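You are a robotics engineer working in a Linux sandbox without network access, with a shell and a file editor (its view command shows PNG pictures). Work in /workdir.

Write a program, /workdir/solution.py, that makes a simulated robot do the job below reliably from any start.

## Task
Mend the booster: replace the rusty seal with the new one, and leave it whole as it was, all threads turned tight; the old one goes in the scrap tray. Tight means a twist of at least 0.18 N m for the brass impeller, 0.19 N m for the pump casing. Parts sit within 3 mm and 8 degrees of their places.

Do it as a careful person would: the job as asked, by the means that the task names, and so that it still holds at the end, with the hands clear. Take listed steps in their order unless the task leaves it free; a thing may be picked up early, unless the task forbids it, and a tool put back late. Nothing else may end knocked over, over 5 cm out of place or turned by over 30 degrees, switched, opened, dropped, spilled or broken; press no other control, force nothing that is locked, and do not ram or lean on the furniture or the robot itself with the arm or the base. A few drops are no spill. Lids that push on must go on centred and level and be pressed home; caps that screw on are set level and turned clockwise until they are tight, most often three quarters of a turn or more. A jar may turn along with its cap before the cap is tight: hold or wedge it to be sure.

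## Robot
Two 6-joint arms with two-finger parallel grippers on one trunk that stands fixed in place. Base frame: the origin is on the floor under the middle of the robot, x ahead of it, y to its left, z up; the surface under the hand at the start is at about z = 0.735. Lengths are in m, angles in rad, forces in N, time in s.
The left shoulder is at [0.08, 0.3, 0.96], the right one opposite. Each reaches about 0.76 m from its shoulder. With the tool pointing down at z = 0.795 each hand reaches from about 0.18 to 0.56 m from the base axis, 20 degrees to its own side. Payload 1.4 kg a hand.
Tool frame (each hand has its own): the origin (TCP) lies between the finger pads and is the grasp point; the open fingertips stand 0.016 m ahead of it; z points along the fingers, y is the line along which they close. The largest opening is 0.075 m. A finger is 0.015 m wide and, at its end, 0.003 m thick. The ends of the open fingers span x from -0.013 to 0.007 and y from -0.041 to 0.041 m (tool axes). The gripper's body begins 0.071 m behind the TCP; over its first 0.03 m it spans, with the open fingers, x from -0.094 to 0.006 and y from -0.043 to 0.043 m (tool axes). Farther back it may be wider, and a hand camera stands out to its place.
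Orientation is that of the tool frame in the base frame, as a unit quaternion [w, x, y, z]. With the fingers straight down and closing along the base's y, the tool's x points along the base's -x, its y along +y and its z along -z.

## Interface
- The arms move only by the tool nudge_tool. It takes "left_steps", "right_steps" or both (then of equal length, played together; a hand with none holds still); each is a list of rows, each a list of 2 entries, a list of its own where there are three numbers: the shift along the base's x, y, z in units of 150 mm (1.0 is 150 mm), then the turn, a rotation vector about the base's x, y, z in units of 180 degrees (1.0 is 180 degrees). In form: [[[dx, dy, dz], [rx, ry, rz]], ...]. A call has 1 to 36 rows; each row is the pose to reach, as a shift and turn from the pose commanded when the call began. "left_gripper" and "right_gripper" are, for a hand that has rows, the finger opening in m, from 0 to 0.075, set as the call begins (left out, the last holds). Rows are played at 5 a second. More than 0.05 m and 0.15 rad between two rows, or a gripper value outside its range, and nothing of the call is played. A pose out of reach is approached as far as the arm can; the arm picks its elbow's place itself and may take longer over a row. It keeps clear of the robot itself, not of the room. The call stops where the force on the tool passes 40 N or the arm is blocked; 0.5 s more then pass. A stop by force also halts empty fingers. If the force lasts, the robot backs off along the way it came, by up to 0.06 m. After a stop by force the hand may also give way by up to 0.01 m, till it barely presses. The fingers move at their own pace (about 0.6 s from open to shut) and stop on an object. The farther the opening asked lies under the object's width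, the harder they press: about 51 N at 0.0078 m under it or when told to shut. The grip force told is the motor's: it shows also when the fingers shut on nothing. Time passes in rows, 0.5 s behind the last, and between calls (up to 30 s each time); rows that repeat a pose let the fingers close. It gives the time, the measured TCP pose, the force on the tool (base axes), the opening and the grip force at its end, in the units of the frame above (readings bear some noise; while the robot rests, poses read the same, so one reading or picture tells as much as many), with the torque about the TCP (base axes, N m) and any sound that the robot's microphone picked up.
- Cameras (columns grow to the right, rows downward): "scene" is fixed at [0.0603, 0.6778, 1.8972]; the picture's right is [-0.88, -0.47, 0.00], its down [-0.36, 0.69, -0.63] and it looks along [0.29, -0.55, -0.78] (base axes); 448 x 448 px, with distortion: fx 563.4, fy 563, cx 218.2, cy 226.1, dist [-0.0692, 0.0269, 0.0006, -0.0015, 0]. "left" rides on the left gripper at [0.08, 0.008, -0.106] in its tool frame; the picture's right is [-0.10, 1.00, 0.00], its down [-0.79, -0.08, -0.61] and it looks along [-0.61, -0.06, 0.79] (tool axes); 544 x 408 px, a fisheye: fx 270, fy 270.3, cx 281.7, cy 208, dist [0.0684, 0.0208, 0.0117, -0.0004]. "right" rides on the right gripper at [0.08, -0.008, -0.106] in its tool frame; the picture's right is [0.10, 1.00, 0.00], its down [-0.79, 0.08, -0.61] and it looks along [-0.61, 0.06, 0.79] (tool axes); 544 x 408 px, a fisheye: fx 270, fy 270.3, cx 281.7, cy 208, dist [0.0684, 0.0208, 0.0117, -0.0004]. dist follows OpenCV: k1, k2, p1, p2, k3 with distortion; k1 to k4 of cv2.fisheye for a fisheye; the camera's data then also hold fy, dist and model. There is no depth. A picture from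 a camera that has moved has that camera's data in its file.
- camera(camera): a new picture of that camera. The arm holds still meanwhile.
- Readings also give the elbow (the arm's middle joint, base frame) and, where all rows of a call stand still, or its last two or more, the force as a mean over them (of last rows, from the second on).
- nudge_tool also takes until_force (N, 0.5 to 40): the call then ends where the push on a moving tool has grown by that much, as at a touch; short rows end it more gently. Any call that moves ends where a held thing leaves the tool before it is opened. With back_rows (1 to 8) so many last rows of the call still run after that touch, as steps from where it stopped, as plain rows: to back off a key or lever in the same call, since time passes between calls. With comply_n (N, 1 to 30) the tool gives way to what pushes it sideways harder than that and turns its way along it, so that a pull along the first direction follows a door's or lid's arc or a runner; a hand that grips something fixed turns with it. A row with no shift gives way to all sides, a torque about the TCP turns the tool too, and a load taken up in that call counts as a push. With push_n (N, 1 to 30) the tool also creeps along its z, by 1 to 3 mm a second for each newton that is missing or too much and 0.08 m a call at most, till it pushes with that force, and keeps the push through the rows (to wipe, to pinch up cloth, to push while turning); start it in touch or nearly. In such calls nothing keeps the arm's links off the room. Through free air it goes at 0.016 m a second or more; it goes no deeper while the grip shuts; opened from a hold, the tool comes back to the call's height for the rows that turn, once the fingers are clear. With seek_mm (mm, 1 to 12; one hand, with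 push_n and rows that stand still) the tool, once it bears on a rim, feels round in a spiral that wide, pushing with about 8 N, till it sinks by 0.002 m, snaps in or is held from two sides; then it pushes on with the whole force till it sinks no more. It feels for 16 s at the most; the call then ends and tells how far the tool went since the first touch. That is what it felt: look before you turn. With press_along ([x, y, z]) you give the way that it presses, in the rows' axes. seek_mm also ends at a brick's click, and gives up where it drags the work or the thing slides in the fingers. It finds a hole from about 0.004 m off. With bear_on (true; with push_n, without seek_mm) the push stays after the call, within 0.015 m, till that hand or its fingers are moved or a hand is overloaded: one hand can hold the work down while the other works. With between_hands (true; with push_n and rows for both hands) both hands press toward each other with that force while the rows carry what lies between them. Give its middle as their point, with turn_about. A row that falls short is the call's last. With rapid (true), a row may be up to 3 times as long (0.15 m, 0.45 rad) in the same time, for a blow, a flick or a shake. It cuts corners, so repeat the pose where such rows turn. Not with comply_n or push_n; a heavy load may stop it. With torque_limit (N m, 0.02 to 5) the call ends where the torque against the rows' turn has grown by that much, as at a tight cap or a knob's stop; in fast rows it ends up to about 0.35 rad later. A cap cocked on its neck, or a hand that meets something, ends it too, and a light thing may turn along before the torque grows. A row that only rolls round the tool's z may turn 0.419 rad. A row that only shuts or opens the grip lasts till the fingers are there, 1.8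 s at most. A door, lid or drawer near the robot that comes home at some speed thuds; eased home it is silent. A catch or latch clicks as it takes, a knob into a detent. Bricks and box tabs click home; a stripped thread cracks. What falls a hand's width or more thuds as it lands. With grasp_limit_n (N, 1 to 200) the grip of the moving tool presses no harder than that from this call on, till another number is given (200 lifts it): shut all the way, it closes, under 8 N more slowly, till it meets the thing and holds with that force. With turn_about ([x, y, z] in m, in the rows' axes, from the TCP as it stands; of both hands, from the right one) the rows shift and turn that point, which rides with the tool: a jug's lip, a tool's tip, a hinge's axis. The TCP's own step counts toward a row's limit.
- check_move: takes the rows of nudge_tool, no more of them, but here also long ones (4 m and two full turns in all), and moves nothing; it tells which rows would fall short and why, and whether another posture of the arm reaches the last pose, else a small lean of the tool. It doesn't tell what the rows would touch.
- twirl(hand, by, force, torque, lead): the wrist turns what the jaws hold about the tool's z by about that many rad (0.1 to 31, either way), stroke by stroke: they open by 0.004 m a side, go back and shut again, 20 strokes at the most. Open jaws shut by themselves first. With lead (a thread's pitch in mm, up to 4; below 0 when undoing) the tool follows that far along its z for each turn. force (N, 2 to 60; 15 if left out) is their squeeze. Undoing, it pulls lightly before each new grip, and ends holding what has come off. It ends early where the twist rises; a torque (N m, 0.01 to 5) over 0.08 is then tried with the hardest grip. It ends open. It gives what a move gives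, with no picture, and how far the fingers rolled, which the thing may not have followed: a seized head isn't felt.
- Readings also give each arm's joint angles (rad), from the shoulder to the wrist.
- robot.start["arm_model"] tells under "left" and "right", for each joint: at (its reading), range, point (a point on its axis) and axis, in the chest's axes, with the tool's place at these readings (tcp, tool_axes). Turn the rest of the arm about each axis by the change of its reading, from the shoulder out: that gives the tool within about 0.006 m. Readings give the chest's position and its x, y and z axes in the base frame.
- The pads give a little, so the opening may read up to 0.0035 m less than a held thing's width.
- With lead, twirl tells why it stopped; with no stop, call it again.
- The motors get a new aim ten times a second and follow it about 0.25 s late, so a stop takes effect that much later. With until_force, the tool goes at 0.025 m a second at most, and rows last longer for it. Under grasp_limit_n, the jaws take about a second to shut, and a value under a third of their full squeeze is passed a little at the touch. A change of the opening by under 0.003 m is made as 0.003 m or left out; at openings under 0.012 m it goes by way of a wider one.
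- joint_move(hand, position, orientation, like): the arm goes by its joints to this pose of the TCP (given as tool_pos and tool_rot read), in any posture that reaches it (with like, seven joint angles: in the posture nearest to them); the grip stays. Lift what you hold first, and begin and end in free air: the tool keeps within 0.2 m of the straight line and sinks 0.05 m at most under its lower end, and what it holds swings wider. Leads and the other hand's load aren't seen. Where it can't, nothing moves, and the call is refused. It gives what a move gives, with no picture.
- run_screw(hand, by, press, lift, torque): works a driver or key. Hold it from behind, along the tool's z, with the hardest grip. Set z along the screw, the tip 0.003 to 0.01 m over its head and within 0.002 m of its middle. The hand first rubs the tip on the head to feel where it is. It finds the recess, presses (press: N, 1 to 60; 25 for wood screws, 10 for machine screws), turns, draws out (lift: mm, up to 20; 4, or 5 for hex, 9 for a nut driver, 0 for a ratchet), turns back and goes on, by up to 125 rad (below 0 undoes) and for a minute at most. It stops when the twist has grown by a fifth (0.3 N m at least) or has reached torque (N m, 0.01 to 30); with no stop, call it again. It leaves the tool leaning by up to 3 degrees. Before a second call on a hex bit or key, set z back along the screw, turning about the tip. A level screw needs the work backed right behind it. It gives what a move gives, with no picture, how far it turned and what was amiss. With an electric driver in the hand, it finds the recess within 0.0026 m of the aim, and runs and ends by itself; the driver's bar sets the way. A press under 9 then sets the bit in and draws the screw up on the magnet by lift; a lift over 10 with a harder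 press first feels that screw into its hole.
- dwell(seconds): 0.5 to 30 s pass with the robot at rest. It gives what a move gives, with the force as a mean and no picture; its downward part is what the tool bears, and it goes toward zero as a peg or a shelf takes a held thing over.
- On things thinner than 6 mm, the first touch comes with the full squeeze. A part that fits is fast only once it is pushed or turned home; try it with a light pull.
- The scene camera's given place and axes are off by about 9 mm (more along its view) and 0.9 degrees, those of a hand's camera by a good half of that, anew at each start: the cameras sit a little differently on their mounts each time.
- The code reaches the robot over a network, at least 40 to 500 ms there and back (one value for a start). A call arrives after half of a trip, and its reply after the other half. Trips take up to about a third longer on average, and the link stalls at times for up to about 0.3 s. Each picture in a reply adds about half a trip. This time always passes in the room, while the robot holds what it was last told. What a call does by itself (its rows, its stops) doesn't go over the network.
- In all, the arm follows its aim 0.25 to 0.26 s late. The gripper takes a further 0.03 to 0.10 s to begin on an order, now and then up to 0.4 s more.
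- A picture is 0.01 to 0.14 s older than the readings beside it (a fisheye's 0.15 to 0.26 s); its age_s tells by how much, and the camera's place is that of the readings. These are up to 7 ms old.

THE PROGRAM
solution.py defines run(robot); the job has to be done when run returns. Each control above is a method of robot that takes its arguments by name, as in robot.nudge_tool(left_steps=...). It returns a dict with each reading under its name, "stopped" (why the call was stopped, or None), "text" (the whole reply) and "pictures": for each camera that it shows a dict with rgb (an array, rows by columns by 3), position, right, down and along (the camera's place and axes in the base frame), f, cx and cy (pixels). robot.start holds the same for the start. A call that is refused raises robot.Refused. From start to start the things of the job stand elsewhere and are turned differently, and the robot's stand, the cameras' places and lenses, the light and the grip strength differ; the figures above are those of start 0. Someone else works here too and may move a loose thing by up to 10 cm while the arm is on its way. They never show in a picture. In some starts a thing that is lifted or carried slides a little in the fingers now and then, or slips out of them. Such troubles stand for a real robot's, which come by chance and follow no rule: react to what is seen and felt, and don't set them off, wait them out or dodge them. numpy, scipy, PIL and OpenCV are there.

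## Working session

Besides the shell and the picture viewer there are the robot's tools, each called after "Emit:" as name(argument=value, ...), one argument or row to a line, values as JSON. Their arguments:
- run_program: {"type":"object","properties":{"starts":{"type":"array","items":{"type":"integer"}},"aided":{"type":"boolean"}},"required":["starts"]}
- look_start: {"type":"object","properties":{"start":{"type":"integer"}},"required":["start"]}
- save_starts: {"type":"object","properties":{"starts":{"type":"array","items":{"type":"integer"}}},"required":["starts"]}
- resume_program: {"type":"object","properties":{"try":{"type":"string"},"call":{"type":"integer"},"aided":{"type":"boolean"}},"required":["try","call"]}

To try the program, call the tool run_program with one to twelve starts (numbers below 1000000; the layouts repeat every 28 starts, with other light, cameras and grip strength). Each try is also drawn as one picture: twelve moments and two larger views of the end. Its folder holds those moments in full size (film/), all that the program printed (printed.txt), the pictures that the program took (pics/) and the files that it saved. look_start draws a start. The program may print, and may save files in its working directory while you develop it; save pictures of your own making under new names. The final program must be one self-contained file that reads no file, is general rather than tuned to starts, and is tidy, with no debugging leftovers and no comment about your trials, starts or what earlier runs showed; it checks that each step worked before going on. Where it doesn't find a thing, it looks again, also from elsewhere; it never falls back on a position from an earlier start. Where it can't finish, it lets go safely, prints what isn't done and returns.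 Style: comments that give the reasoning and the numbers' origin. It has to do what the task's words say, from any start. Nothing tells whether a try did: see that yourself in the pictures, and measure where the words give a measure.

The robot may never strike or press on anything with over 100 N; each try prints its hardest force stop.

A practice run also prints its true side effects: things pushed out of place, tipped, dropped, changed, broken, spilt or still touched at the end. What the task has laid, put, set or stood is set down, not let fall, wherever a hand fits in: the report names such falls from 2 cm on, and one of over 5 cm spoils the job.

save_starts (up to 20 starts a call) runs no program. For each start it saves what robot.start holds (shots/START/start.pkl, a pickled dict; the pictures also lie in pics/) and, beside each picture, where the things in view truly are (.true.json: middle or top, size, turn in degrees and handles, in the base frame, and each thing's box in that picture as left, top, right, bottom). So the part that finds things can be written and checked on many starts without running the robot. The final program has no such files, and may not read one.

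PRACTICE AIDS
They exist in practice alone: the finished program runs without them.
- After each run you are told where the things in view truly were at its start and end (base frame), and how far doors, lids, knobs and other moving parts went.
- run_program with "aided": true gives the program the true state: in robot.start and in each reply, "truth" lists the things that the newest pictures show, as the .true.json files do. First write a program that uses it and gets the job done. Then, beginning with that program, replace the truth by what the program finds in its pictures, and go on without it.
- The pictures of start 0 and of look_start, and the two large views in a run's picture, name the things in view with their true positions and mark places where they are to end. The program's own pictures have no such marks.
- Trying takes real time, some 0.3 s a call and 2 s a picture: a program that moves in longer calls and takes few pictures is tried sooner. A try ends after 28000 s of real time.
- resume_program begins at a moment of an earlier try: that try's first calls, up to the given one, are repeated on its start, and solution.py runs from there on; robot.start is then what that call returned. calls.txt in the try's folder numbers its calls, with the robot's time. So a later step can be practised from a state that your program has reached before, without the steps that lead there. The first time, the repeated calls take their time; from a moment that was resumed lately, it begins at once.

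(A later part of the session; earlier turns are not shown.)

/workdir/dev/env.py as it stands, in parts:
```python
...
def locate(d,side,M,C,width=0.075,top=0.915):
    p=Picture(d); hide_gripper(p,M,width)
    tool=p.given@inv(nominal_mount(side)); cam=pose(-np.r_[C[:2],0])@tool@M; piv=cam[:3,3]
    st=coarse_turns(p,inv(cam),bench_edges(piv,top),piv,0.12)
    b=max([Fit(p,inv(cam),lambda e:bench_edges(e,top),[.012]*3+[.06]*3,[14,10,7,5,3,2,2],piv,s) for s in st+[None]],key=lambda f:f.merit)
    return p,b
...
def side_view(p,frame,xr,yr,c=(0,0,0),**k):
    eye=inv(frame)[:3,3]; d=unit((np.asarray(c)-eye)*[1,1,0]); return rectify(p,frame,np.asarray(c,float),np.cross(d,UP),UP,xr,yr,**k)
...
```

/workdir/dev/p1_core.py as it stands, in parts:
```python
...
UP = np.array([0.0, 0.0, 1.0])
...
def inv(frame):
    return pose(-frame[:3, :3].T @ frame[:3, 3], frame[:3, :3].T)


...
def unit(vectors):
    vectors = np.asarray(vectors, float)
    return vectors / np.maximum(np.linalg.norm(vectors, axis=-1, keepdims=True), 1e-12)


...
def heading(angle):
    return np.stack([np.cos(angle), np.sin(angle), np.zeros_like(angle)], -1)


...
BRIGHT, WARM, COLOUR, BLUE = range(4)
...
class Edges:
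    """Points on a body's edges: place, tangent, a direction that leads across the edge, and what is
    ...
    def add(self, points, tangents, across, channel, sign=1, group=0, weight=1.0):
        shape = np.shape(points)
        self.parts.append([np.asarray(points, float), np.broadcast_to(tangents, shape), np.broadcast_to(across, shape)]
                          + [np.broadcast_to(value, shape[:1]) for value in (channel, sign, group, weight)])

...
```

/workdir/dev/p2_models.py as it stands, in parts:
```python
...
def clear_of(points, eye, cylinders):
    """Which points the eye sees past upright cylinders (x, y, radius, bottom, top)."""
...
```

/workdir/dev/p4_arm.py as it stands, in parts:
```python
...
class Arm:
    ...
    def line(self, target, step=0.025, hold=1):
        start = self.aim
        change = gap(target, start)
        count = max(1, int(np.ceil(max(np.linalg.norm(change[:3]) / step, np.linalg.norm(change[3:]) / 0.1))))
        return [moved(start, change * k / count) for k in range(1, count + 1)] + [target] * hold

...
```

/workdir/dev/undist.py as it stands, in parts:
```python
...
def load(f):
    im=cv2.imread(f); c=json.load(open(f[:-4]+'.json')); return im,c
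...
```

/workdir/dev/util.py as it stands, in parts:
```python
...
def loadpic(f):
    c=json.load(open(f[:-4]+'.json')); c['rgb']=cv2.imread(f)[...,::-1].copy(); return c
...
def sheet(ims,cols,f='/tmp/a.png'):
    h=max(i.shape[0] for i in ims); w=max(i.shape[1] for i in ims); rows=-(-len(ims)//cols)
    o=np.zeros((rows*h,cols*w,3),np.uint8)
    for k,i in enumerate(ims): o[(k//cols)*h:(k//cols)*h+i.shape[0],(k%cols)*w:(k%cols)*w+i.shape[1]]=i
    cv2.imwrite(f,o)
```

```bash
cd /workdir; cat dev/dbg.py; cat dev/mk.sh; cat dev/util.py; cat dev/env.py; ls runs
```

```text
np.set_printoptions(suppress=True,linewidth=220,precision=4)
def mm(v): return (np.asarray(v)*1000).round(1)
def gp(g): return f'{mm(g[:3])} {np.degrees(g[3:]).round(1)}'
def tr(reply,names):
    return ' | '.join(f"{t['name']} {t['centre']} y{t['yaw']} t{t['tilt']}" for t in reply.get('truth',[]) if 'centre' in t and any(n in t['name'] for n in names) and 'repair' not in t['name'])
def st(a,tag='',names=()):
    ex={k:v for k,v in a.reply.items() if not (k.startswith(('left_','right_','chest')) or k in('t','text','truth','pictures','arm_model') or 'joints allow' in k or v is None)}
    print(tag,'t',a.reply['t'],'read-cmd',gp(gap(a.read,a.command)),'F',a.force,'T',a.torque,'w',a.width,a.squeeze,ex or '',tr(a.reply,names))
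DOWN=np.diag([-1.,1,-1])
GRASP=np.array([-0.002,0,0.007])
def grasp_pose(point,yaw,tilt):
    R=rot(UP*yaw)@rot([0,-tilt,0])@DOWN
    return pose(np.asarray(point)-R@GRASP,R)
def fix(a,top=0.915,free=True,wide=False,cover=()):
    p=a.picture(); cam=a.tool@a.mount; piv=cam[:3,3]; model=lambda e:bench_edges(e,top)
    if wide:
        S=coarse_turns(p,inv(cam),model(piv),piv,0.12)
        b=max([Fit(p,inv(cam),model,[.012]*3+[.06]*3,[14,10,7,5,3,2,2],piv,s) for s in S+[None]],key=lambda f:f.merit)
    else: b=Fit(p,inv(cam),model,[.004]*3+[.02]*3,[10,7,5,3,2,2],piv)
    tool=inv(b.frame)@inv(a.mount); print('   fix',round(b.share,2),round(b.support),'surprise',gp(gap(tool,a.tool)))
    a.learn(tool,free); return p,b
def begin(robot,C):
    A={}
    for h in('left','right'):
        a=A[h]=Arm(robot,h); a.shift=-np.r_[C[:2],0]
        if h in robot.start['pictures'] and robot.start['t']==0: a.mount=inv(fit_mount(Picture(robot.start['pictures'][h]),a.side).frame)
    return A
def radial(a): 
    s=a.kinematics.points[0]+a.shift; return np.arctan2(-s[1],-s[0])
import pickle
def save(A,f='state.pkl'): pickle.dump({h:{k:v for k,v in a.__dict__.items() if k not in('robot','reply','kinematics')} for h,a in A.items()},open(f,'wb'))
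def thing(a,name):
    t=[t for t in a.reply['truth'] if name in t['name'] and 'centre' in t and 'repair' not in t['name']]
    return t[0] if t else None
def up(frame,dz): return moved(frame,np.r_[0,0,dz,0,0,0])
def unscrew(a,name,z,y,span,T,opening,lead,top,n=12):
    N=(name,)
    for k in range(n):
        a.go(grasp_pose([0,0,z],y,T),0.01); st(a,'down',N)
        a.jaws(0); st(a,'shut',N)
        m=int(span/0.1)+1
        a.play([grasp_pose([0,0,z+0.001+lead*span*i/m/6.283],y+span*i/m,T) for i in range(1,m+1)]); st(a,'turn',N)
        z+=lead*span/6.283; z0=a.tool[2,3]; base=a.aim
        a.go(up(base,0.008),0.002); st(a,'pull %.1f'%((a.tool[2,3]-z0)*1000),N); fix(a,top,free=False); a.rest*=0
        if a.tool[2,3]-z0>0.005 and a.force[2]>-5: return True
        a.go(base,0.004); a.jaws(opening); st(a,'open',N)
        a.play([grasp_pose([0,0,z+0.002],y+span*(1-i/m),T) for i in range(0,m+1)]); fix(a,top)
def strokes(a,name,z,spans,T,opening,lead,top,grip=0,**kw):
    N=(name,)
    for k,(y,y1) in enumerate(spans):
        span=y1-y
        a.go(grasp_pose([0,0,z],y,T),0.01)
        a.jaws(grip,**kw); st(a,'shut',N)
        m=int(abs(span)/0.12)+1
        a.play([grasp_pose([0,0,z+0.001+lead*span*i/m/6.283],y+span*i/m,T) for i in range(1,m+1)]); st(a,'turn',N)
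        z+=lead*span/6.283
        if k==len(spans)-1: return z
        a.jaws(opening); yn=spans[k+1][0]
        a.play([grasp_pose([0,0,z+0.002],y1+(yn-y1)*i/m,T) for i in range(0,m+1)]); fix(a,top)
def setdown(a,xy,z,yaw,T,high,name,opening):
    a.go(grasp_pose([*xy,high],yaw,T)); fix(a)
    a.go(grasp_pose([*xy,z+0.02],yaw,T)); st(a,'over',(name,)); fix(a)
    a.go(grasp_pose([*xy,z-0.012],yaw,T),0.002,until_force=5); st(a,'touch %.4f'%apply(a.tool,GRASP)[2],(name,)); fix(a,free=False); a.rest*=0
    a.jaws(opening); st(a,'open',(name,)); a.go(up(a.aim,0.04),0.01); fix(a); st(a,'left',(name,))
def survey(a,T,top,z):
    y0=radial(a)
    for d,dz,dy,t in[(0,0.03,0,T),(0.03,0.02,0.7,T),(0.03,0.02,-0.7,T),(0.09,0.0,0,0.8),(0.0,0.0,0,0.0)]:
        y=y0+dy
        if t==0: a.go(grasp_pose([0,0,z+0.03],y0,T)); y=y0+1.5; a.go(grasp_pose([0,0,z+0.03],y,T)); dz=0.02; t=0.1
        a.go(grasp_pose([-d*np.cos(y),-d*np.sin(y),z+dz],y,t),grip=0.075); fix(a,top)
    a.go(grasp_pose([0,0,z+0.03],y0,T)); fix(a,top)
def resume(robot):
    import base64
    S=pickle.loads(base64.b64decode(STATE)); A={}
    for h in('left','right'):
        a=A[h]=Arm(robot,h); a.__dict__.update(S[h])
    return A
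def where(a,name,C): return np.array(thing(a,name)['centre'])-np.r_[C[:2],0]
def settle(a,target,top,n=2,free=True):
    """go, look, and overshoot the command by what is missing"""
    a.go(target,0.01); fix(a,top,free)
    for k in range(n):
        miss=gap(target,a.tool)
        if np.linalg.norm(miss[:2])<0.0007 and abs(miss[2])<0.002: break
        a.go(moved(a.aim,miss),0.01); fix(a,top,free)
    print('   settled',gp(gap(target,a.tool)))
def rejoin(robot,h,top):
    A=resume(robot); a=A[h]; a.take(robot.start); a.command=a.read; fix(a,top); return A,a
def refine(a,target,n=4,tol=0.0004):
    for k in range(n):
        miss=gap(target,a.tool)
        if np.linalg.norm(miss[:2])<tol and abs(miss[2])<0.002: break
        aim=moved(a.aim,miss); side=np.cross(UP,heading(np.array(radial(a))))
        w=np.r_[side*0.6+UP,0,0,0]
        a.play([moved(aim,w*s) for s in (0.005,0.005,-0.004,-0.004,0.003,0.003,-0.002,-0.002,0.001,0.001,0,0)])
        print('     refine',gp(gap(target,a.tool)))
#!/bin/bash
# mk.sh experiment.py [state.pkl]
cd /workdir; for f in dev/p[1-4]_*.py dev/dbg.py $1; do cat $f; echo; echo; done > solution.py
if [ -n "$2" ]; then echo "STATE='$(base64 -w0 $2)'" >> solution.py; fi
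import json,pickle,glob,sys,cv2,numpy as np
np.set_printoptions(suppress=True,linewidth=200,precision=4)
def start(i): return pickle.load(open(f'/workdir/shots/{i}/start.pkl','rb'))
def loadpic(f):
    c=json.load(open(f[:-4]+'.json')); c['rgb']=cv2.imread(f)[...,::-1].copy(); return c
def truth0(i):
    T={}
    for c in ['scene','left','right']:
        for t in json.load(open(f'/workdir/shots/{i}/pics/000_{c}.true.json'))['things']:
            if 'centre' in t: T[t['name']]=t
    return T
def draw(pic,fits,S=2,crop=None,gamma=0.7):
    im=(255*(pic.data['rgb'][...,::-1]/255.)**gamma).astype(np.uint8)
    im=cv2.resize(im,None,fx=S,fy=S,interpolation=cv2.INTER_CUBIC)
    for f in fits:
        if not hasattr(f,'debug'): continue
        _,px,n,off,left,good,g=f.debug
        for p,nn,o,l,gd in zip(px,n,off,left,good):
            q=((p+nn*(o-l)+.5)*S-.5)*16
            cv2.circle(im,(int(q[0]),int(q[1])),16,(0,255,0) if gd>.5 else (0,0,255),-1,cv2.LINE_AA,4)
    if crop: im=im[crop[1]*S:crop[3]*S,crop[0]*S:crop[2]*S]
    return im
def sheet(ims,cols,f='/tmp/a.png'):
    h=max(i.shape[0] for i in ims); w=max(i.shape[1] for i in ims); rows=-(-len(ims)//cols)
    o=np.zeros((rows*h,cols*w,3),np.uint8)
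    for k,i in enumerate(ims): o[(k//cols)*h:(k//cols)*h+i.shape[0],(k%cols)*w:(k%cols)*w+i.shape[1]]=i
    cv2.imwrite(f,o)
import sys,time,re; sys.path.insert(0,'/workdir/dev')
from util import *
for _f in sorted(glob.glob('/workdir/dev/p[1-3]_*.py'))+['/workdir/dev/ba.py']: exec(compile(open(_f).read(),_f,'exec'))
def locate(d,side,M,C,width=0.075,top=0.915):
    p=Picture(d); hide_gripper(p,M,width)
    tool=p.given@inv(nominal_mount(side)); cam=pose(-np.r_[C[:2],0])@tool@M; piv=cam[:3,3]
    st=coarse_turns(p,inv(cam),bench_edges(piv,top),piv,0.12)
    b=max([Fit(p,inv(cam),lambda e:bench_edges(e,top),[.012]*3+[.06]*3,[14,10,7,5,3,2,2],piv,s) for s in st+[None]],key=lambda f:f.merit)
    return p,b
def rectify(p,frame,origin,ex,ey,xr,yr,S=8,gamma=0.55,grid=True):
    """view of a plane; xr, yr in mm; y upward"""
    xs=np.arange(xr[0],xr[1],1/S); ys=np.arange(yr[1],yr[0],-1/S); X,Y=np.meshgrid(xs,ys)
    P=np.asarray(origin)+X[...,None]*1e-3*ex+Y[...,None]*1e-3*ey
    m=p.project(apply(frame,P)).astype(np.float32)
    im=cv2.remap(np.ascontiguousarray(p.data['rgb'][...,::-1]),m,None,cv2.INTER_CUBIC)
    im=(255*(im/255.)**gamma).astype(np.uint8)
    if grid:
        for x in range(-(-xr[0]//5)*5,xr[1],5):
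            for y in range(-(-yr[0]//5)*5,yr[1],5): cv2.circle(im,(int((x-xr[0])*S),int((yr[1]-y)*S)),1,(0,255,0) if x%10==0 and y%10==0 else (255,255,0),-1)
        for x in range(-(-xr[0]//10)*10,xr[1],10): cv2.putText(im,str(x),(int((x-xr[0])*S)-8,12),0,.4,(0,0,255))
        for y in range(-(-yr[0]//10)*10,yr[1],10): cv2.putText(im,str(y),(0,int((yr[1]-y)*S)+4),0,.4,(0,0,255))
    return im
def side_view(p,frame,xr,yr,c=(0,0,0),**k):
    eye=inv(frame)[:3,3]; d=unit((np.asarray(c)-eye)*[1,1,0]); return rectify(p,frame,np.asarray(c,float),np.cross(d,UP),UP,xr,yr,**k)
def top_view(p,frame,z,r,c=(0,0),**k): return rectify(p,frame,np.array([c[0],c[1],z]),np.array([1.,0,0]),np.array([0,1.,0]),(-r,r),(-r,r),**k)
003_start0
004_start0
005_start0
006_start0
007_start0
008_start0
009_start0
010_start0
011_start0
012_start0
013_start0
014_start0
015_start0
016_start0
017_start0
018_start0
018_start13
018_start22
018_start35
```

View /workdir/start0/pics/000_scene.png

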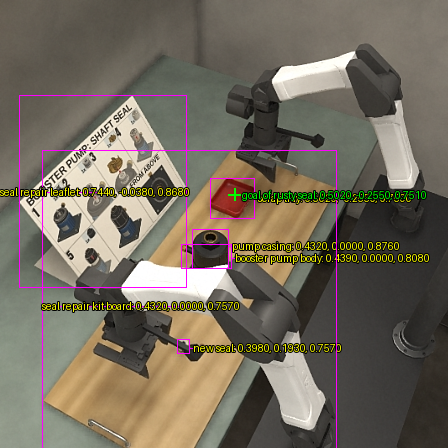

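```bash
cd /workdir; cat dev/ba.py; ls shots; ls shots/0 shots/0/pics; cat shots/0/pics/000_scene.true.json | head -c 3000; echo; for r in 007 008 009 010 011 013 014 015 016 017; do echo $r $(ls runs/${r}_start0/pics/*.png | wc -l); done; ls runs/013_start0 runs/013_start0/pics | head -30
```

```text
def bundle(items,g,sig,rounds=6,reach=(4,3,2,2,2,2)):
    """items: (picture, frame, model(eye,g), spread, pivot); refines the dict g"""
    keys=list(sig); g=dict(g); g0=dict(g); S=np.array([sig[k] for k in keys]); X=[None]*len(items)
    for it in range(rounds):
        r=reach[min(it,len(reach)-1)]
        H=np.diag(1/S**2); b=np.array([g0[k]-g[k] for k in keys])/S**2; fits=[]
        for j,(p,F,model,SP,piv) in enumerate(items):
            SP=np.array(SP)
            f=Fit(p,F,lambda e:model(e,g),SP,[r,r],piv,X[j]); X[j]=f.x; fits.append(f)
            eye=inv(f.frame)[:3,3]; E=model(eye,g); P0=E.arrays()[0]
            pts,pix,n,ch,sg,_,wt=edge_pixels(p,f.frame,E)
            if len(pts)<8: continue
            seen=p.shows(p.project(apply(f.frame,P0)))
            off,st=p.edge_offsets(pix,n,ch,sg,r)
            w=wt*np.clip((st-1.5)/4,0,1)/(1+(off/(0.35*r))**2)**2/0.6**2
            A=[]
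            for k in keys:
                P1=model(eye,{**g,k:g[k]+1e-7}).arrays()[0]
                if len(P1)!=len(P0): P1=2*P0-model(eye,{**g,k:g[k]-1e-7}).arrays()[0]
                A.append(((p.project(apply(f.frame,P1[seen]))-pix)*n).sum(1)/1e-7)
            A=np.array(A).T
            B=np.array([((p.project(apply(F@about(piv,y[3:],y[:3]),pts))-pix)*n).sum(1)/1e-6 for y in f.x+np.eye(6)*1e-6]).T
            HB=B.T@(B*w[:,None])+np.diag(1/SP**2); bB=B.T@(w*off)-f.x/SP**2; C=A.T@(B*w[:,None])
            H=H+A.T@(A*w[:,None])-C@np.linalg.solve(HB,C.T); b=b+A.T@(w*off)-C@np.linalg.solve(HB,bB)
        d=np.linalg.solve(H,b)
        for k,v in zip(keys,d): g[k]+=v
    sd=np.sqrt(np.diag(np.linalg.inv(H)))
    print('share',np.mean([f.share for f in fits]).round(3),min(f.share for f in fits),' '.join(f'{k}={g[k]:.5f}({s*1e3:.2f})' for k,s in zip(keys,sd)))
    return g,fits
0
1
10
11
12
13
14
15
16
17
18
19
2
20
21
22
23
24
25
26
27
3
4
5
6
7
8
9
shots/0:
pics
start.pkl

shots/0/pics:
000_left.json
000_left.png
000_left.true.json
000_right.json
000_right.png
000_right.true.json
000_scene.json
000_scene.png
000_scene.true.json
{"time_s": 0.0, "things": [{"name": "new seal", "centre": [0.398, 0.193, 0.757], "size": [0.026, 0.026, 0.02], "yaw": 146.0, "tilt": 0, "foot_top_z": [0.747, 0.767], "box": [177, 339, 189, 353]}, {"name": "pump casing", "centre": [0.432, 0.0, 0.876], "size": [0.08, 0.08, 0.072], "yaw": -90.0, "tilt": 0, "foot_top_z": [0.84, 0.912], "box": [192, 229, 228, 268]}, {"name": "scrap tray", "top": [0.502, -0.255, 0.751], "size": [0.104, 0.084], "yaw": -90.0}, {"name": "scrap tray", "centre": [0.502, -0.255, 0.759], "size": [0.11, 0.09, 0.024], "yaw": -90.0, "tilt": 0, "foot_top_z": [0.747, 0.771], "box": [210, 178, 254, 218]}, {"name": "booster pump body",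 "centre": [0.439, 0.0, 0.808], "size": [0.13, 0.134, 0.123], "yaw": -90.0, "tilt": 0, "foot_top_z": [0.747, 0.87], "box": [181, 244, 231, 268]}, {"name": "seal repair kit board", "centre": [0.432, 0.0, 0.757], "size": [0.88, 0.33, 0.045], "yaw": -90.0, "tilt": 0, "foot_top_z": [0.735, 0.78], "box": [42, 150, 336, 459]}, {"name": "seal repair leaflet", "centre": [0.744, -0.038, 0.868], "size": [0.42, 0.193, 0.265], "yaw": -91.0, "tilt": 0, "foot_top_z": [0.735, 1.0], "box": [19, 95, 186, 287]}]}
007 39
008 30
009 27
010 28
011 54
013 85
014 51
015 18
016 18
017 19
runs/013_start0:
calls.txt
film
film.png
pics
printed.txt
solution.py
state.pkl
state2.pkl

runs/013_start0/pics:
483_left.json
483_left.png
485_left.json
485_left.png
487_left.json
487_left.png
489_left.json
489_left.png
491_left.json
491_left.png
493_left.json
493_left.png
495_left.json
495_left.png
497_left.json
497_left.png
499_left.json
499_left.png
501_left.json
```

```bash
cd /workdir; cat > /tmp/s.py <<'E'
exec(open('/workdir/dev/env.py').read())
fs=['013_start0/pics/529_left','013_start0/pics/535_left','014_start0/pics/551_left','014_start0/pics/560_left','013_start0/pics/495_left','013_start0/pics/514_left']
import os
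ims=[]
for f in fs:
    g=sorted(glob.glob('runs/'+f.split('/')[0]+'/pics/*_left.png')); n=int(f.split('/')[-1][:3])
    f=min(g,key=lambda s:abs(int(os.path.basename(s)[:3])-n)); print(f)
    ims.append(cv2.imread(f))
sheet(ims,3)
E
python3 /tmp/s.py; for r in 007 008 009 010 011 012 013 014 015 016 017; do echo $r $(ls runs/${r}_start0/pics/*.png | xargs -n1 basename | sed 's/.png//;s/_left/L/;s/_right/R/;s/_scene/S/' | tr '\n' ' '); done
```

```text
runs/013_start0/pics/529_left.png
runs/013_start0/pics/535_left.png
runs/014_start0/pics/549_left.png
runs/014_start0/pics/560_left.png
runs/013_start0/pics/495_left.png
runs/013_start0/pics/514_left.png
007 000L 000R 000S 002L 005L 007L 010L 018L 026L 034L 042L 050L 058L 064L 066L 069L 071L 074L 077L 081L 083L 086L 088L 093L 095L 098L 101L 103L 106L 109L 111L 114L 117L 120L 123L 125L 127L 132L 134L
008 135L 136L 138L 141L 144L 146L 152L 156L 158L 163L 167L 169L 175L 178L 180L 186L 189L 191L 197L 200L 202L 208L 211L 213L 219L 222L 224L 230L 233L 235L
009 237L 239L 241L 243L 245L 247L 250L 252L 255L 257L 259R 261R 263R 265R 267R 272R 274R 276R 278R 281R 283R 285R 287R 289R 292R 294R 296R
010 298R 301R 303R 305R 308R 310R 313L 315L 317L 319L 321L 323L 325L 327L 329L 331L 333L 335L 337L 339L 342L 344L 346L 348L 350L 352L 354L 356L
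011 358L 361L 363L 365L 367L 369L 372L 374L 376L 378L 380L 382L 384L 386L 388L 390L 392L 394L 396L 398L 401L 404L 406L 408L 410L 413L 415L 417L 420L 423L 425L 427L 429L 432L 434L 436L 438L 442L 444L 446L 448L 451L 453L 455L 457L 461L 463L 465L 467L 470L 472L 474L 476L 479L
012 481L 483L 485L 487L 489L 491L 493L 495L 497L 499L 501L 503L 505L 507L 509L 512L 514L 516L 518L 520L 522L 524L 526L 528L 530L 532L 534L 536L 538L 540L 542L
013 483L 485L 487L 489L 491L 493L 495L 497L 499L 501L 504L 506L 508L 510L 512L 514L 516L 518L 520L 522L 525L 527L 529L 531L 533L 535L 537L 539L 542L 544L 546L 548L 550L 552L 554L 556L 558L 560L 562L 564L 566L 569L 571L 574L 576L 579L 581L 583L 585L 588L 590L 592L 594L 597L 600L 602L 604L 607L 609L 611L 613L 616L 618L 620L 622L 625L 628L 630L 632L 635L 637L 639L 641L 643L 645L 647L 649L 651L 653L 655L 657L 659L 661L 663L 665L
014 545L 547L 549L 554L 556L 558L 560L 562L 564L 566L 568L 570L 572L 574L 577L 579L 582L 584L 587L 589L 591L 593L 596L 598L 600L 602L 605L 608L 610L 612L 615L 617L 619L 621L 624L 626L 628L 630L 632L 634L 636L 638L 640L 642L 644L 647L 649L 651L 653L 655L 657L
015 341L 347L 349L 351L 358L 360L 362L 368L 371L 377L 379L 381L 386L 388L 390L 396L 399L 401L
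016 392L 395L 397L 399L 403L 406L 411L 413L 415L 422L 424L 426L 432L 434L 437L 443L 445L 447L
017 513L 519L 521L 523L 529L 532L 534L 539L 541L 543L 549L 551L 553L 559L 561L 564L 570L 572L 574L
```

View /tmp/a.png

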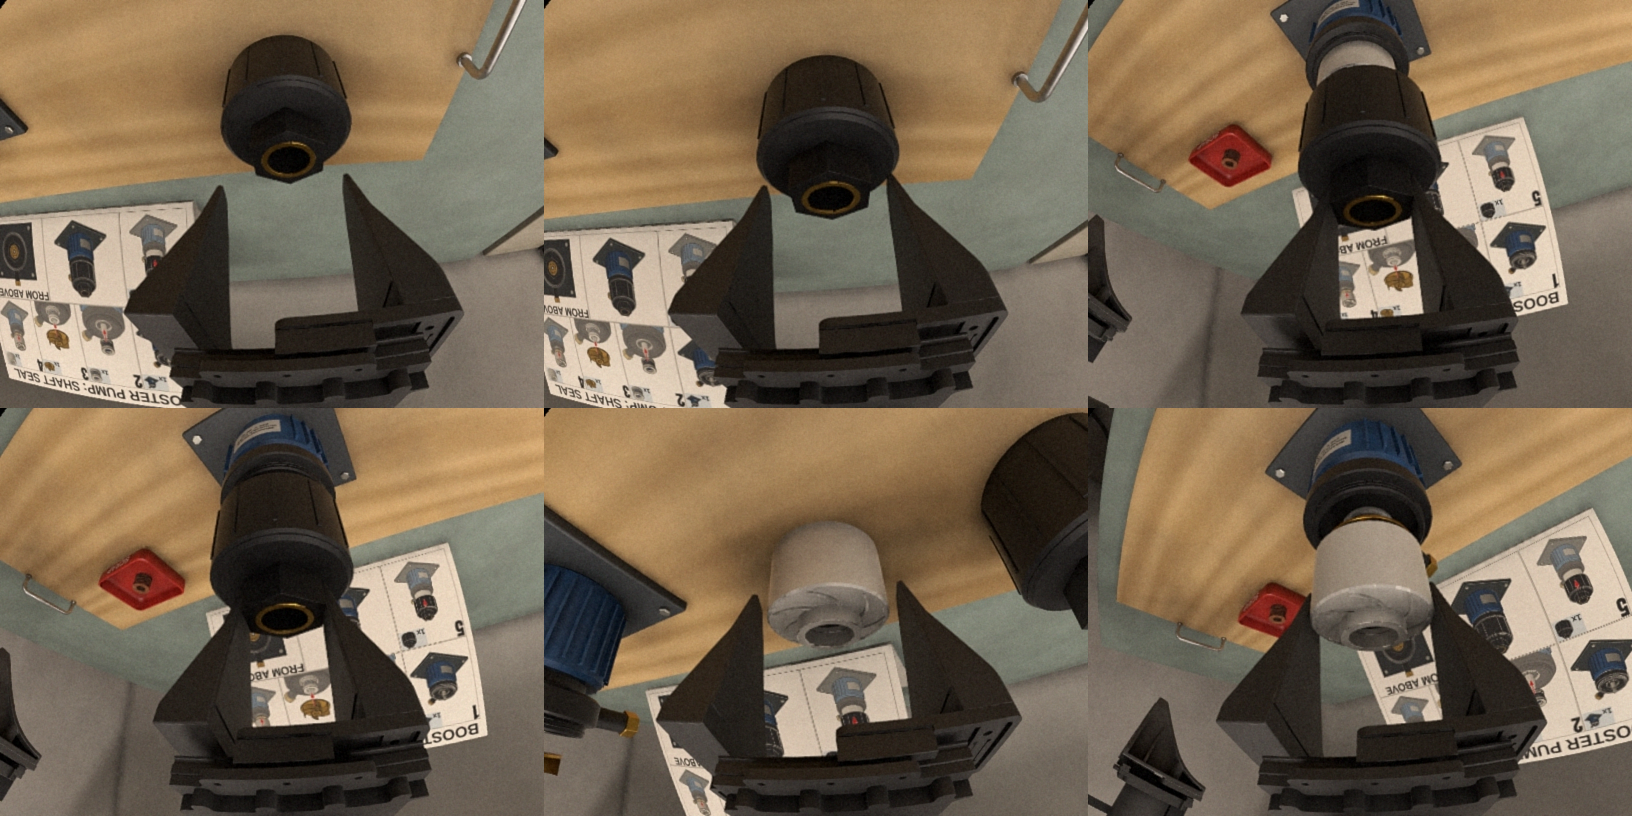

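```bash
cd /workdir; cat > /tmp/s.py <<'E'
exec(open('/workdir/dev/env.py').read())
S=pickle.load(open('runs/013_start0/state.pkl','rb')); M={h:S[h]['mount'] for h in S}; C=[0.432,0]
ims=[]
for f,top,xr,yr in [('007_start0/pics/007_left',0.915,(-50,50),(825,925)),('007_start0/pics/088_left',0.89,(-50,50),(825,925)),('007_start0/pics/127_left',0.875,(-50,50),(825,925))]:
    p,b=locate(loadpic('runs/'+f+'.png'),1,M['left'],C,top=top); print(b.share,inv(b.frame)[:3,3])
    ims.append(side_view(p,b.frame,xr,yr,S=5))
sheet(ims,3)
E
python3 /tmp/s.py
```

```text
0.9367126684773719 [-0.0051  0.1182  1.0263]
0.9365695649681972 [-0.1728  0.1482  0.9165]
0.8867236479513423 [-0.1733  0.1477  0.9017]
```

View /tmp/a.png

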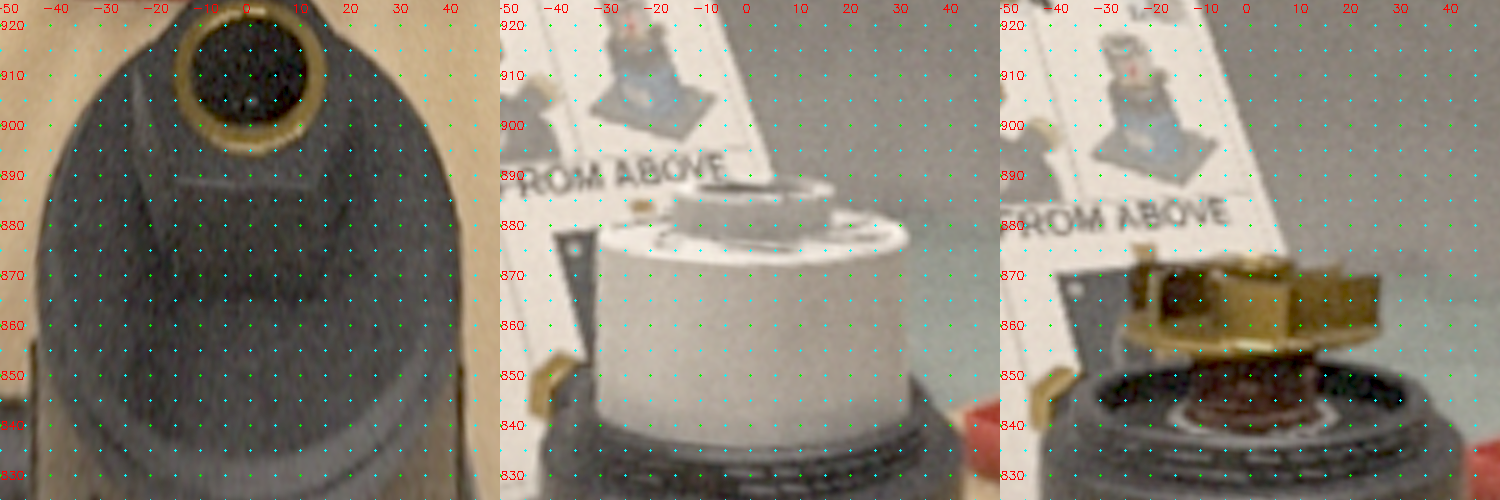

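```bash
cd /workdir; cat > /tmp/s.py <<'E'
exec(open('/workdir/dev/env.py').read())
ims=[]
for f in ['010_start0/pics/321_left','010_start0/pics/337_left','010_start0/pics/348_left','011_start0/pics/358_left','009_start0/pics/272_right','009_start0/pics/292_right','011_start0/pics/374_left','011_start0/pics/388_left']:
    im=cv2.imread('runs/'+f+'.png')[0:250,180:400]; im=(255*(im/255.)**0.7).astype(np.uint8)
    ims.append(cv2.resize(im,None,fx=2,fy=2,interpolation=cv2.INTER_CUBIC))
sheet(ims,4)
E
python3 /tmp/s.py
```

```text
(no output)
```

View /tmp/a.png

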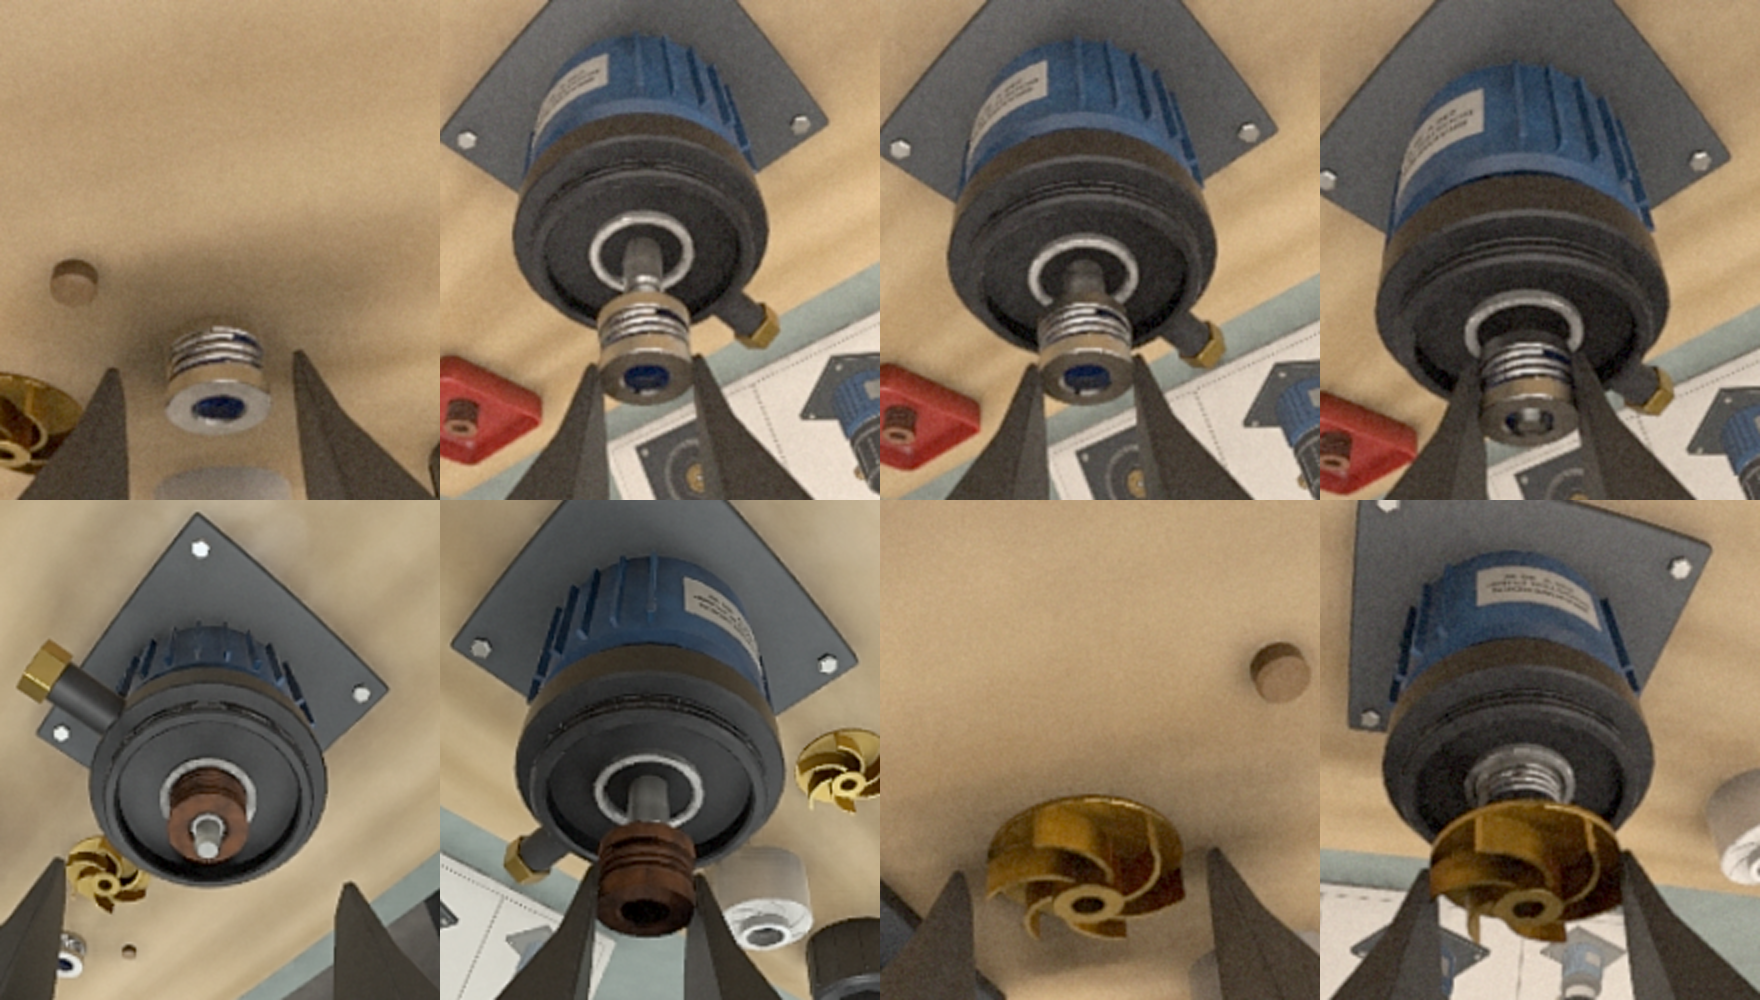

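```bash
cd /workdir; cat > dev/p3_parts.py <<'E'
# ---------------------------------------------------------------- the loose parts
# A part's frame has its origin in the middle of its underside and z along its axis.

ALL, NEAR, FAR = range(3)
OUTLINE, HOLE, DETAIL = range(3)


def add_rim(edges, eye, radius, z, arc, channel, sign, group, hidden_by=(), weight=1.0):
    """A circle about the axis, or the arc of it between the outline's two sides; `sign` holds outward."""
    facing = np.arctan2(eye[1], eye[0])
    half = np.arccos(min(radius / max(np.linalg.norm(eye[:2]), 1e-6), 1))
    first, last = {ALL: (0, 2 * np.pi), NEAR: (-half, half), FAR: (half, 2 * np.pi - half)}[arc]
    count = max(int((last - first) * np.sqrt(radius) * 70), 1)
    out = heading(facing + first + (last - first) * (np.arange(count) + 0.5) / count)
    points = radius * out + z * UP
    seen = clear_of(points, eye, [(0, 0, *cylinder) for cylinder in hidden_by])
    edges.add(points[seen], np.cross(UP, out[seen]), out[seen], channel, sign, group, weight)


def add_sides(edges, eye, radius, bottom, top, channel, sign, group=OUTLINE):
    half = np.arccos(min(radius / max(np.linalg.norm(eye[:2]), 1e-6), 1))
    for turn in (-half, half):
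        out = heading(np.arctan2(eye[1], eye[0]) + turn)
        edges.line(radius * out + bottom * UP, radius * out + top * UP, int((top - bottom) / 0.002) + 1,
                   out, channel, sign, group)


G = dict(c_r=0.039, c_rs=0.0395, c_rf=0.039, c_zf=0.052, c_z=0.072, c_ri=0.0115, c_ro=0.015, c_h=0.0228, c_zh=0.071,
         d_r=0.0305, d_rt=0.0305, d_zt=0.040, d_zn=0.040, d_n=0.015, d_b=0.012, d_z=0.048, d_rb=0.0305,
         i_r=0.026, i_z0=0.0, i_h=0.007, i_b=0.004, i_z=0.014,
         s_r=0.013, s_r0=0.012, s_b=0.0063, s_z=0.020, s_z1=0.015,
         o_r=0.013, o_r0=0.012, o_b=0.0063, o_z=0.020)


def casing_edges(eye, g=G):
    edges = Edges()
    add_rim(edges, eye, g['c_r'], 0, NEAR, BRIGHT, 1, OUTLINE)
    add_sides(edges, eye, g['c_rs'], 0.003, 0.049, BRIGHT, 1)
    add_rim(edges, eye, g['c_rf'], g['c_zf'], FAR, BRIGHT, 1, OUTLINE, [(0.025, 0.05, 0.072), (0.034, 0.05, 0.059)])
    add_rim(edges, eye, g['c_ri'], g['c_z'], ALL, WARM, 1, HOLE)
    add_rim(edges, eye, g['c_ro'], g['c_z'], ALL, WARM, -1, HOLE)
    corners = g['c_h'] * heading(np.arange(7) * np.pi / 3) + g['c_zh'] * UP
    for start, end in zip(corners, corners[1:]):
        out = unit((start + end) * [1, 1, 0])
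        if (eye - start) @ out < 0:
            edges.line(start, end, 10, out, BRIGHT, 1, DETAIL)
        else:
            edges.line(start, end, 10, out, COLOUR, 1, DETAIL, 0.5)
    return edges


def diffuser_edges(eye, g=G):
    edges = Edges()
    neck = [(0.017, 0.039, 0.049)]
    add_rim(edges, eye, g['d_rb'], 0, NEAR, COLOUR, 1, OUTLINE)
    add_sides(edges, eye, g['d_r'], 0.002, 0.038, COLOUR, 1)
    add_rim(edges, eye, g['d_rt'], g['d_zt'], FAR, COLOUR, 1, OUTLINE, neck)
    add_rim(edges, eye, g['d_rt'], g['d_zn'], NEAR, COLOUR, 1, DETAIL, weight=0.3)
    add_rim(edges, eye, g['d_b'], g['d_z'], ALL, BRIGHT, 1, HOLE)
    return edges


def impeller_edges(eye, g=G):
    edges = Edges()
    add_rim(edges, eye, g['i_r'], g['i_z0'], NEAR, COLOUR, 1, OUTLINE)
    add_rim(edges, eye, g['i_b'], g['i_z'], ALL, BRIGHT, 1, HOLE)
    add_rim(edges, eye, g['i_h'], g['i_z'], ALL, BRIGHT, -1, DETAIL, weight=0.5)
    return edges


def new_seal_edges(eye, g=G):
    edges = Edges()
    add_rim(edges, eye, g['s_r0'], 0, NEAR, COLOUR, 1, OUTLINE)
    add_sides(edges, eye, g['s_r'], 0.015, 0.02, COLOUR, 1)
    add_sides(edges, eye, g['s_r0'], 0.0, 0.004, COLOUR, 1)
    add_rim(edges, eye, g['s_r'], g['s_z'], ALL, COLOUR, 1, DETAIL)
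    add_rim(edges, eye, g['s_b'], g['s_z'], ALL, WARM, 1, HOLE)
    return edges


def old_seal_edges(eye, g=G):
    edges = Edges()
    add_rim(edges, eye, g['o_r0'], 0, NEAR, COLOUR, 1, OUTLINE)
    add_sides(edges, eye, g['o_r'], 0.002, 0.02, COLOUR, 1)
    add_rim(edges, eye, g['o_r'], g['o_z'], FAR, COLOUR, 1, OUTLINE)
    add_rim(edges, eye, g['o_b'], g['o_z'], ALL, COLOUR, 1, HOLE)
    return edges
E
for r in 007 009 010 011 013 014; do echo == $r; grep -v "^   fix" runs/${r}_start0/printed.txt | cut -c1-60,140-330 | head -0; done; head -30 runs/007_start0/calls.txt; head -20 runs/007_start0/printed.txt | cut -c1-260
```

```text
== 007
== 009
== 010
== 011
== 013
== 014
1 3.1 s nudge_tool
2 3.2 s camera
3 5.8 s nudge_tool
4 5.9 s camera
5 10.0 s nudge_tool
6 10.1 s camera
7 12.0 s nudge_tool
8 12.1 s camera
9 14.0 s nudge_tool
10 15.6 s nudge_tool
11 18.6 s nudge_tool
12 20.6 s nudge_tool
13 26.2 s nudge_tool
14 26.3 s camera
15 27.5 s nudge_tool
16 29.1 s nudge_tool
17 33.3 s nudge_tool
18 34.9 s nudge_tool
19 39.4 s nudge_tool
20 39.5 s camera
21 40.6 s nudge_tool
22 42.2 s nudge_tool
23 46.6 s nudge_tool
24 48.2 s nudge_tool
25 52.7 s nudge_tool
26 52.8 s camera
27 53.9 s nudge_tool
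28 55.5 s nudge_tool
29 59.7 s nudge_tool
30 61.4 s nudge_tool
   fix 0.96 267 surprise [-7.6 -7.1  5.3] [-4.  -1.7  3.2]
   fix 0.98 164 surprise [-0.1 -0.4 -2.2] [ 0.  -0.1 -0. ]
   fix 0.94 167 surprise [1.  0.4 1.4] [0.1 0.3 0.1]
   fix 0.94 208 surprise [ 0.6  1.  -0.3] [-0.1 -0.1  0. ]
shut t 15.6 read-cmd [-0.4  0.2 -0.3] [-0.5  0.5 -0.2] F [ 2.6 -1.6  0.3] T [ 0.1   0.46 -0.02] w 0.0395 51.1  pump casing [0.432, 0.0, 0.876] y-90.0 t0
turn t 18.6 read-cmd [ 0.4  1.5 -0.6] [-0.7  0.5  0.4] F [-1.3  0.9 -0.3] T [-0.47 -0.53  0.  ] w 0.0395 51.0  pump casing [0.432, 0.0, 0.876] y-9.0 t0
   fix 0.93 179 surprise [ 0.5 -1.2  0.4] [0.1 0.2 0.2]
shut t 29.1 read-cmd [ 0.3 -0.3 -0. ] [ 0.  -0.3 -0.2] F [-1.5 -0.2 -0.4] T [ 0.02 -0.08  0.03] w 0.0395 50.8  pump casing [0.432, 0.0, 0.876] y-9.0 t0
turn t 33.3 read-cmd [ 1.3  0.8 -0.5] [ 0.1 -0.4 -1. ] F [-0.1 -0.3 -2. ] T [ 0.59  0.37 -0.06] w 0.0395 50.6  pump casing [0.432, 0.0, 0.877] y110.0 t0
   fix 0.95 183 surprise [-0.2 -0.1  0.2] [0.  0.2 0.1]
shut t 42.2 read-cmd [ 0.1 -1.1  2.8] [-0.2 -0.2 -0.4] F [-3.6  1.2  0. ] T [-0.29 -0.33  0.05] w 0.0395 50.8  pump casing [0.432, 0.0, 0.877] y109.0 t0
turn t 46.6 read-cmd [1.9 1.1 2.2] [ 0.7 -0.8 -1.4] F [-4.5  3.8 -1. ] T [ 0.39 -0.11 -0.07] w 0.0395 51.1  pump casing [0.432, 0.0, 0.878] y-132.0 t0
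   fix 0.95 182 surprise [ 0.1 -0.2  0.5] [-0.1 -0.2 -0.1]
shut t 55.5 read-cmd [ 0.5 -1.1  1.4] [-0.  -0.4 -0.4] F [-3.1  2.2 -0.6] T [-0.09 -0.4   0.01] w 0.0398 50.9  pump casing [0.432, 0.0, 0.878] y-132.0 t0
turn t 59.7 read-cmd [1.8 0.6 1. ] [ 0.6 -0.7 -1.1] F [ 0.   0.9 -0.4] T [ 0.63  0.48 -0.05] w 0.0395 51.4  pump casing [0.432, 0.0, 0.879] y-12.0 t0
   fix 0.95 192 surprise [-0.2  0.3 -0.6] [-0.   0.   0.3]
shut t 68.6 read-cmd [ 0.  -0.1  1.5] [ 0.2 -0.3  0.2] F [-0.6  0.3  0.6] T [ 0.08 -0.09 -0.02] w 0.0398 51.3  pump casing [0.432, 0.0, 0.879] y-12.0 t0
turn t 72.8 read-cmd [1.6 1.6 0.8] [ 0.4 -0.7 -1.6] F [ 0.3  0.7 -0.6] T [ 0.74  0.51 -0.1 ] w 0.0398 50.9  pump casing [0.432, 0.0, 0.88] y107.0 t0
   fix 0.94 189 surprise [ 0.3 -0.   0. ] [ 0.1  0.  -0.3]
shut t 81.8 read-cmd [ 0.3 -0.2  1.6] [ 0.  -0.2 -0.2] F [-2.8  1.  -0.4] T [-0.02 -0.37 -0.04] w 0.0398 50.2  pump casing [0.432, 0.0, 0.88] y108.0 t0
```

```bash
cd /workdir; cat > /tmp/cache.py <<'E'
exec(open('/workdir/dev/env.py').read())
import os
S=pickle.load(open('runs/013_start0/state.pkl','rb')); M={h:S[h]['mount'] for h in S}; C=[0.432,0]
def rng(run,a,b): return [f for f in sorted(glob.glob(f'runs/{run}_start0/pics/*.png')) if a<=int(os.path.basename(f)[:3])<=b and 'scene' not in f]
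L=[]
for run,a,b,part,mode,w,top in [('007',2,18,'casing','pump',.075,.915),('007',64,74,'casing','held',.04,.89),('013',529,537,'casing','board',.075,.89),('014',545,560,'casing','held',.04,.89),
  ('007',81,98,'diffuser','pump',.075,.89),('007',101,114,'diffuser','held',.06,.875),('013',483,497,'diffuser','board',.075,.875),('013',501,518,'diffuser','held',.06,.875),('013',525,525,'diffuser','pump',.075,.89),
  ('007',120,134,'impeller','pump',.075,.875),('011',363,378,'impeller','board',.075,.875),('011',382,394,'impeller','held',.05,.875),
  ('009',261,276,'old','pump',.075,.87),('009',285,294,'old','held',.025,.87),('010',315,325,'new','board',.075,.87),('010',329,352,'new','held',.025,.87),('011',358,358,'new','pump',.075,.87)]:
    for f in rng(run,a,b):
        h='left' if 'left' in f else 'right'
        p,bf=locate(loadpic(f),1 if h=='left' else -1,M[h],C,w,top)
        L.append(dict(f=f,h=h,part=part,mode=mode,w=w,frame=bf.frame,share=bf.share,M=M[h])); print(f,part,mode,round(bf.share,2),(inv(bf.frame)@inv(M[h]))[:3,3])
pickle.dump(L,open('/tmp/L.pkl','wb'))
E
time python3 /tmp/cache.py | awk '{print $1,$2,$3,$4,$5,$6,$7,$8}' | sed 's/runs.//;s/_start0.pics//' | column -c 200; grep -h "left t\|left .*centre" runs/007_start0/printed.txt runs/009_start0/printed.txt | cut -c150-300
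```

```text
t0
71.0 t0
5.0 t0bash: column: command not found

real	0m13.985s
user	0m13.559s
sys	0m0.542s
```

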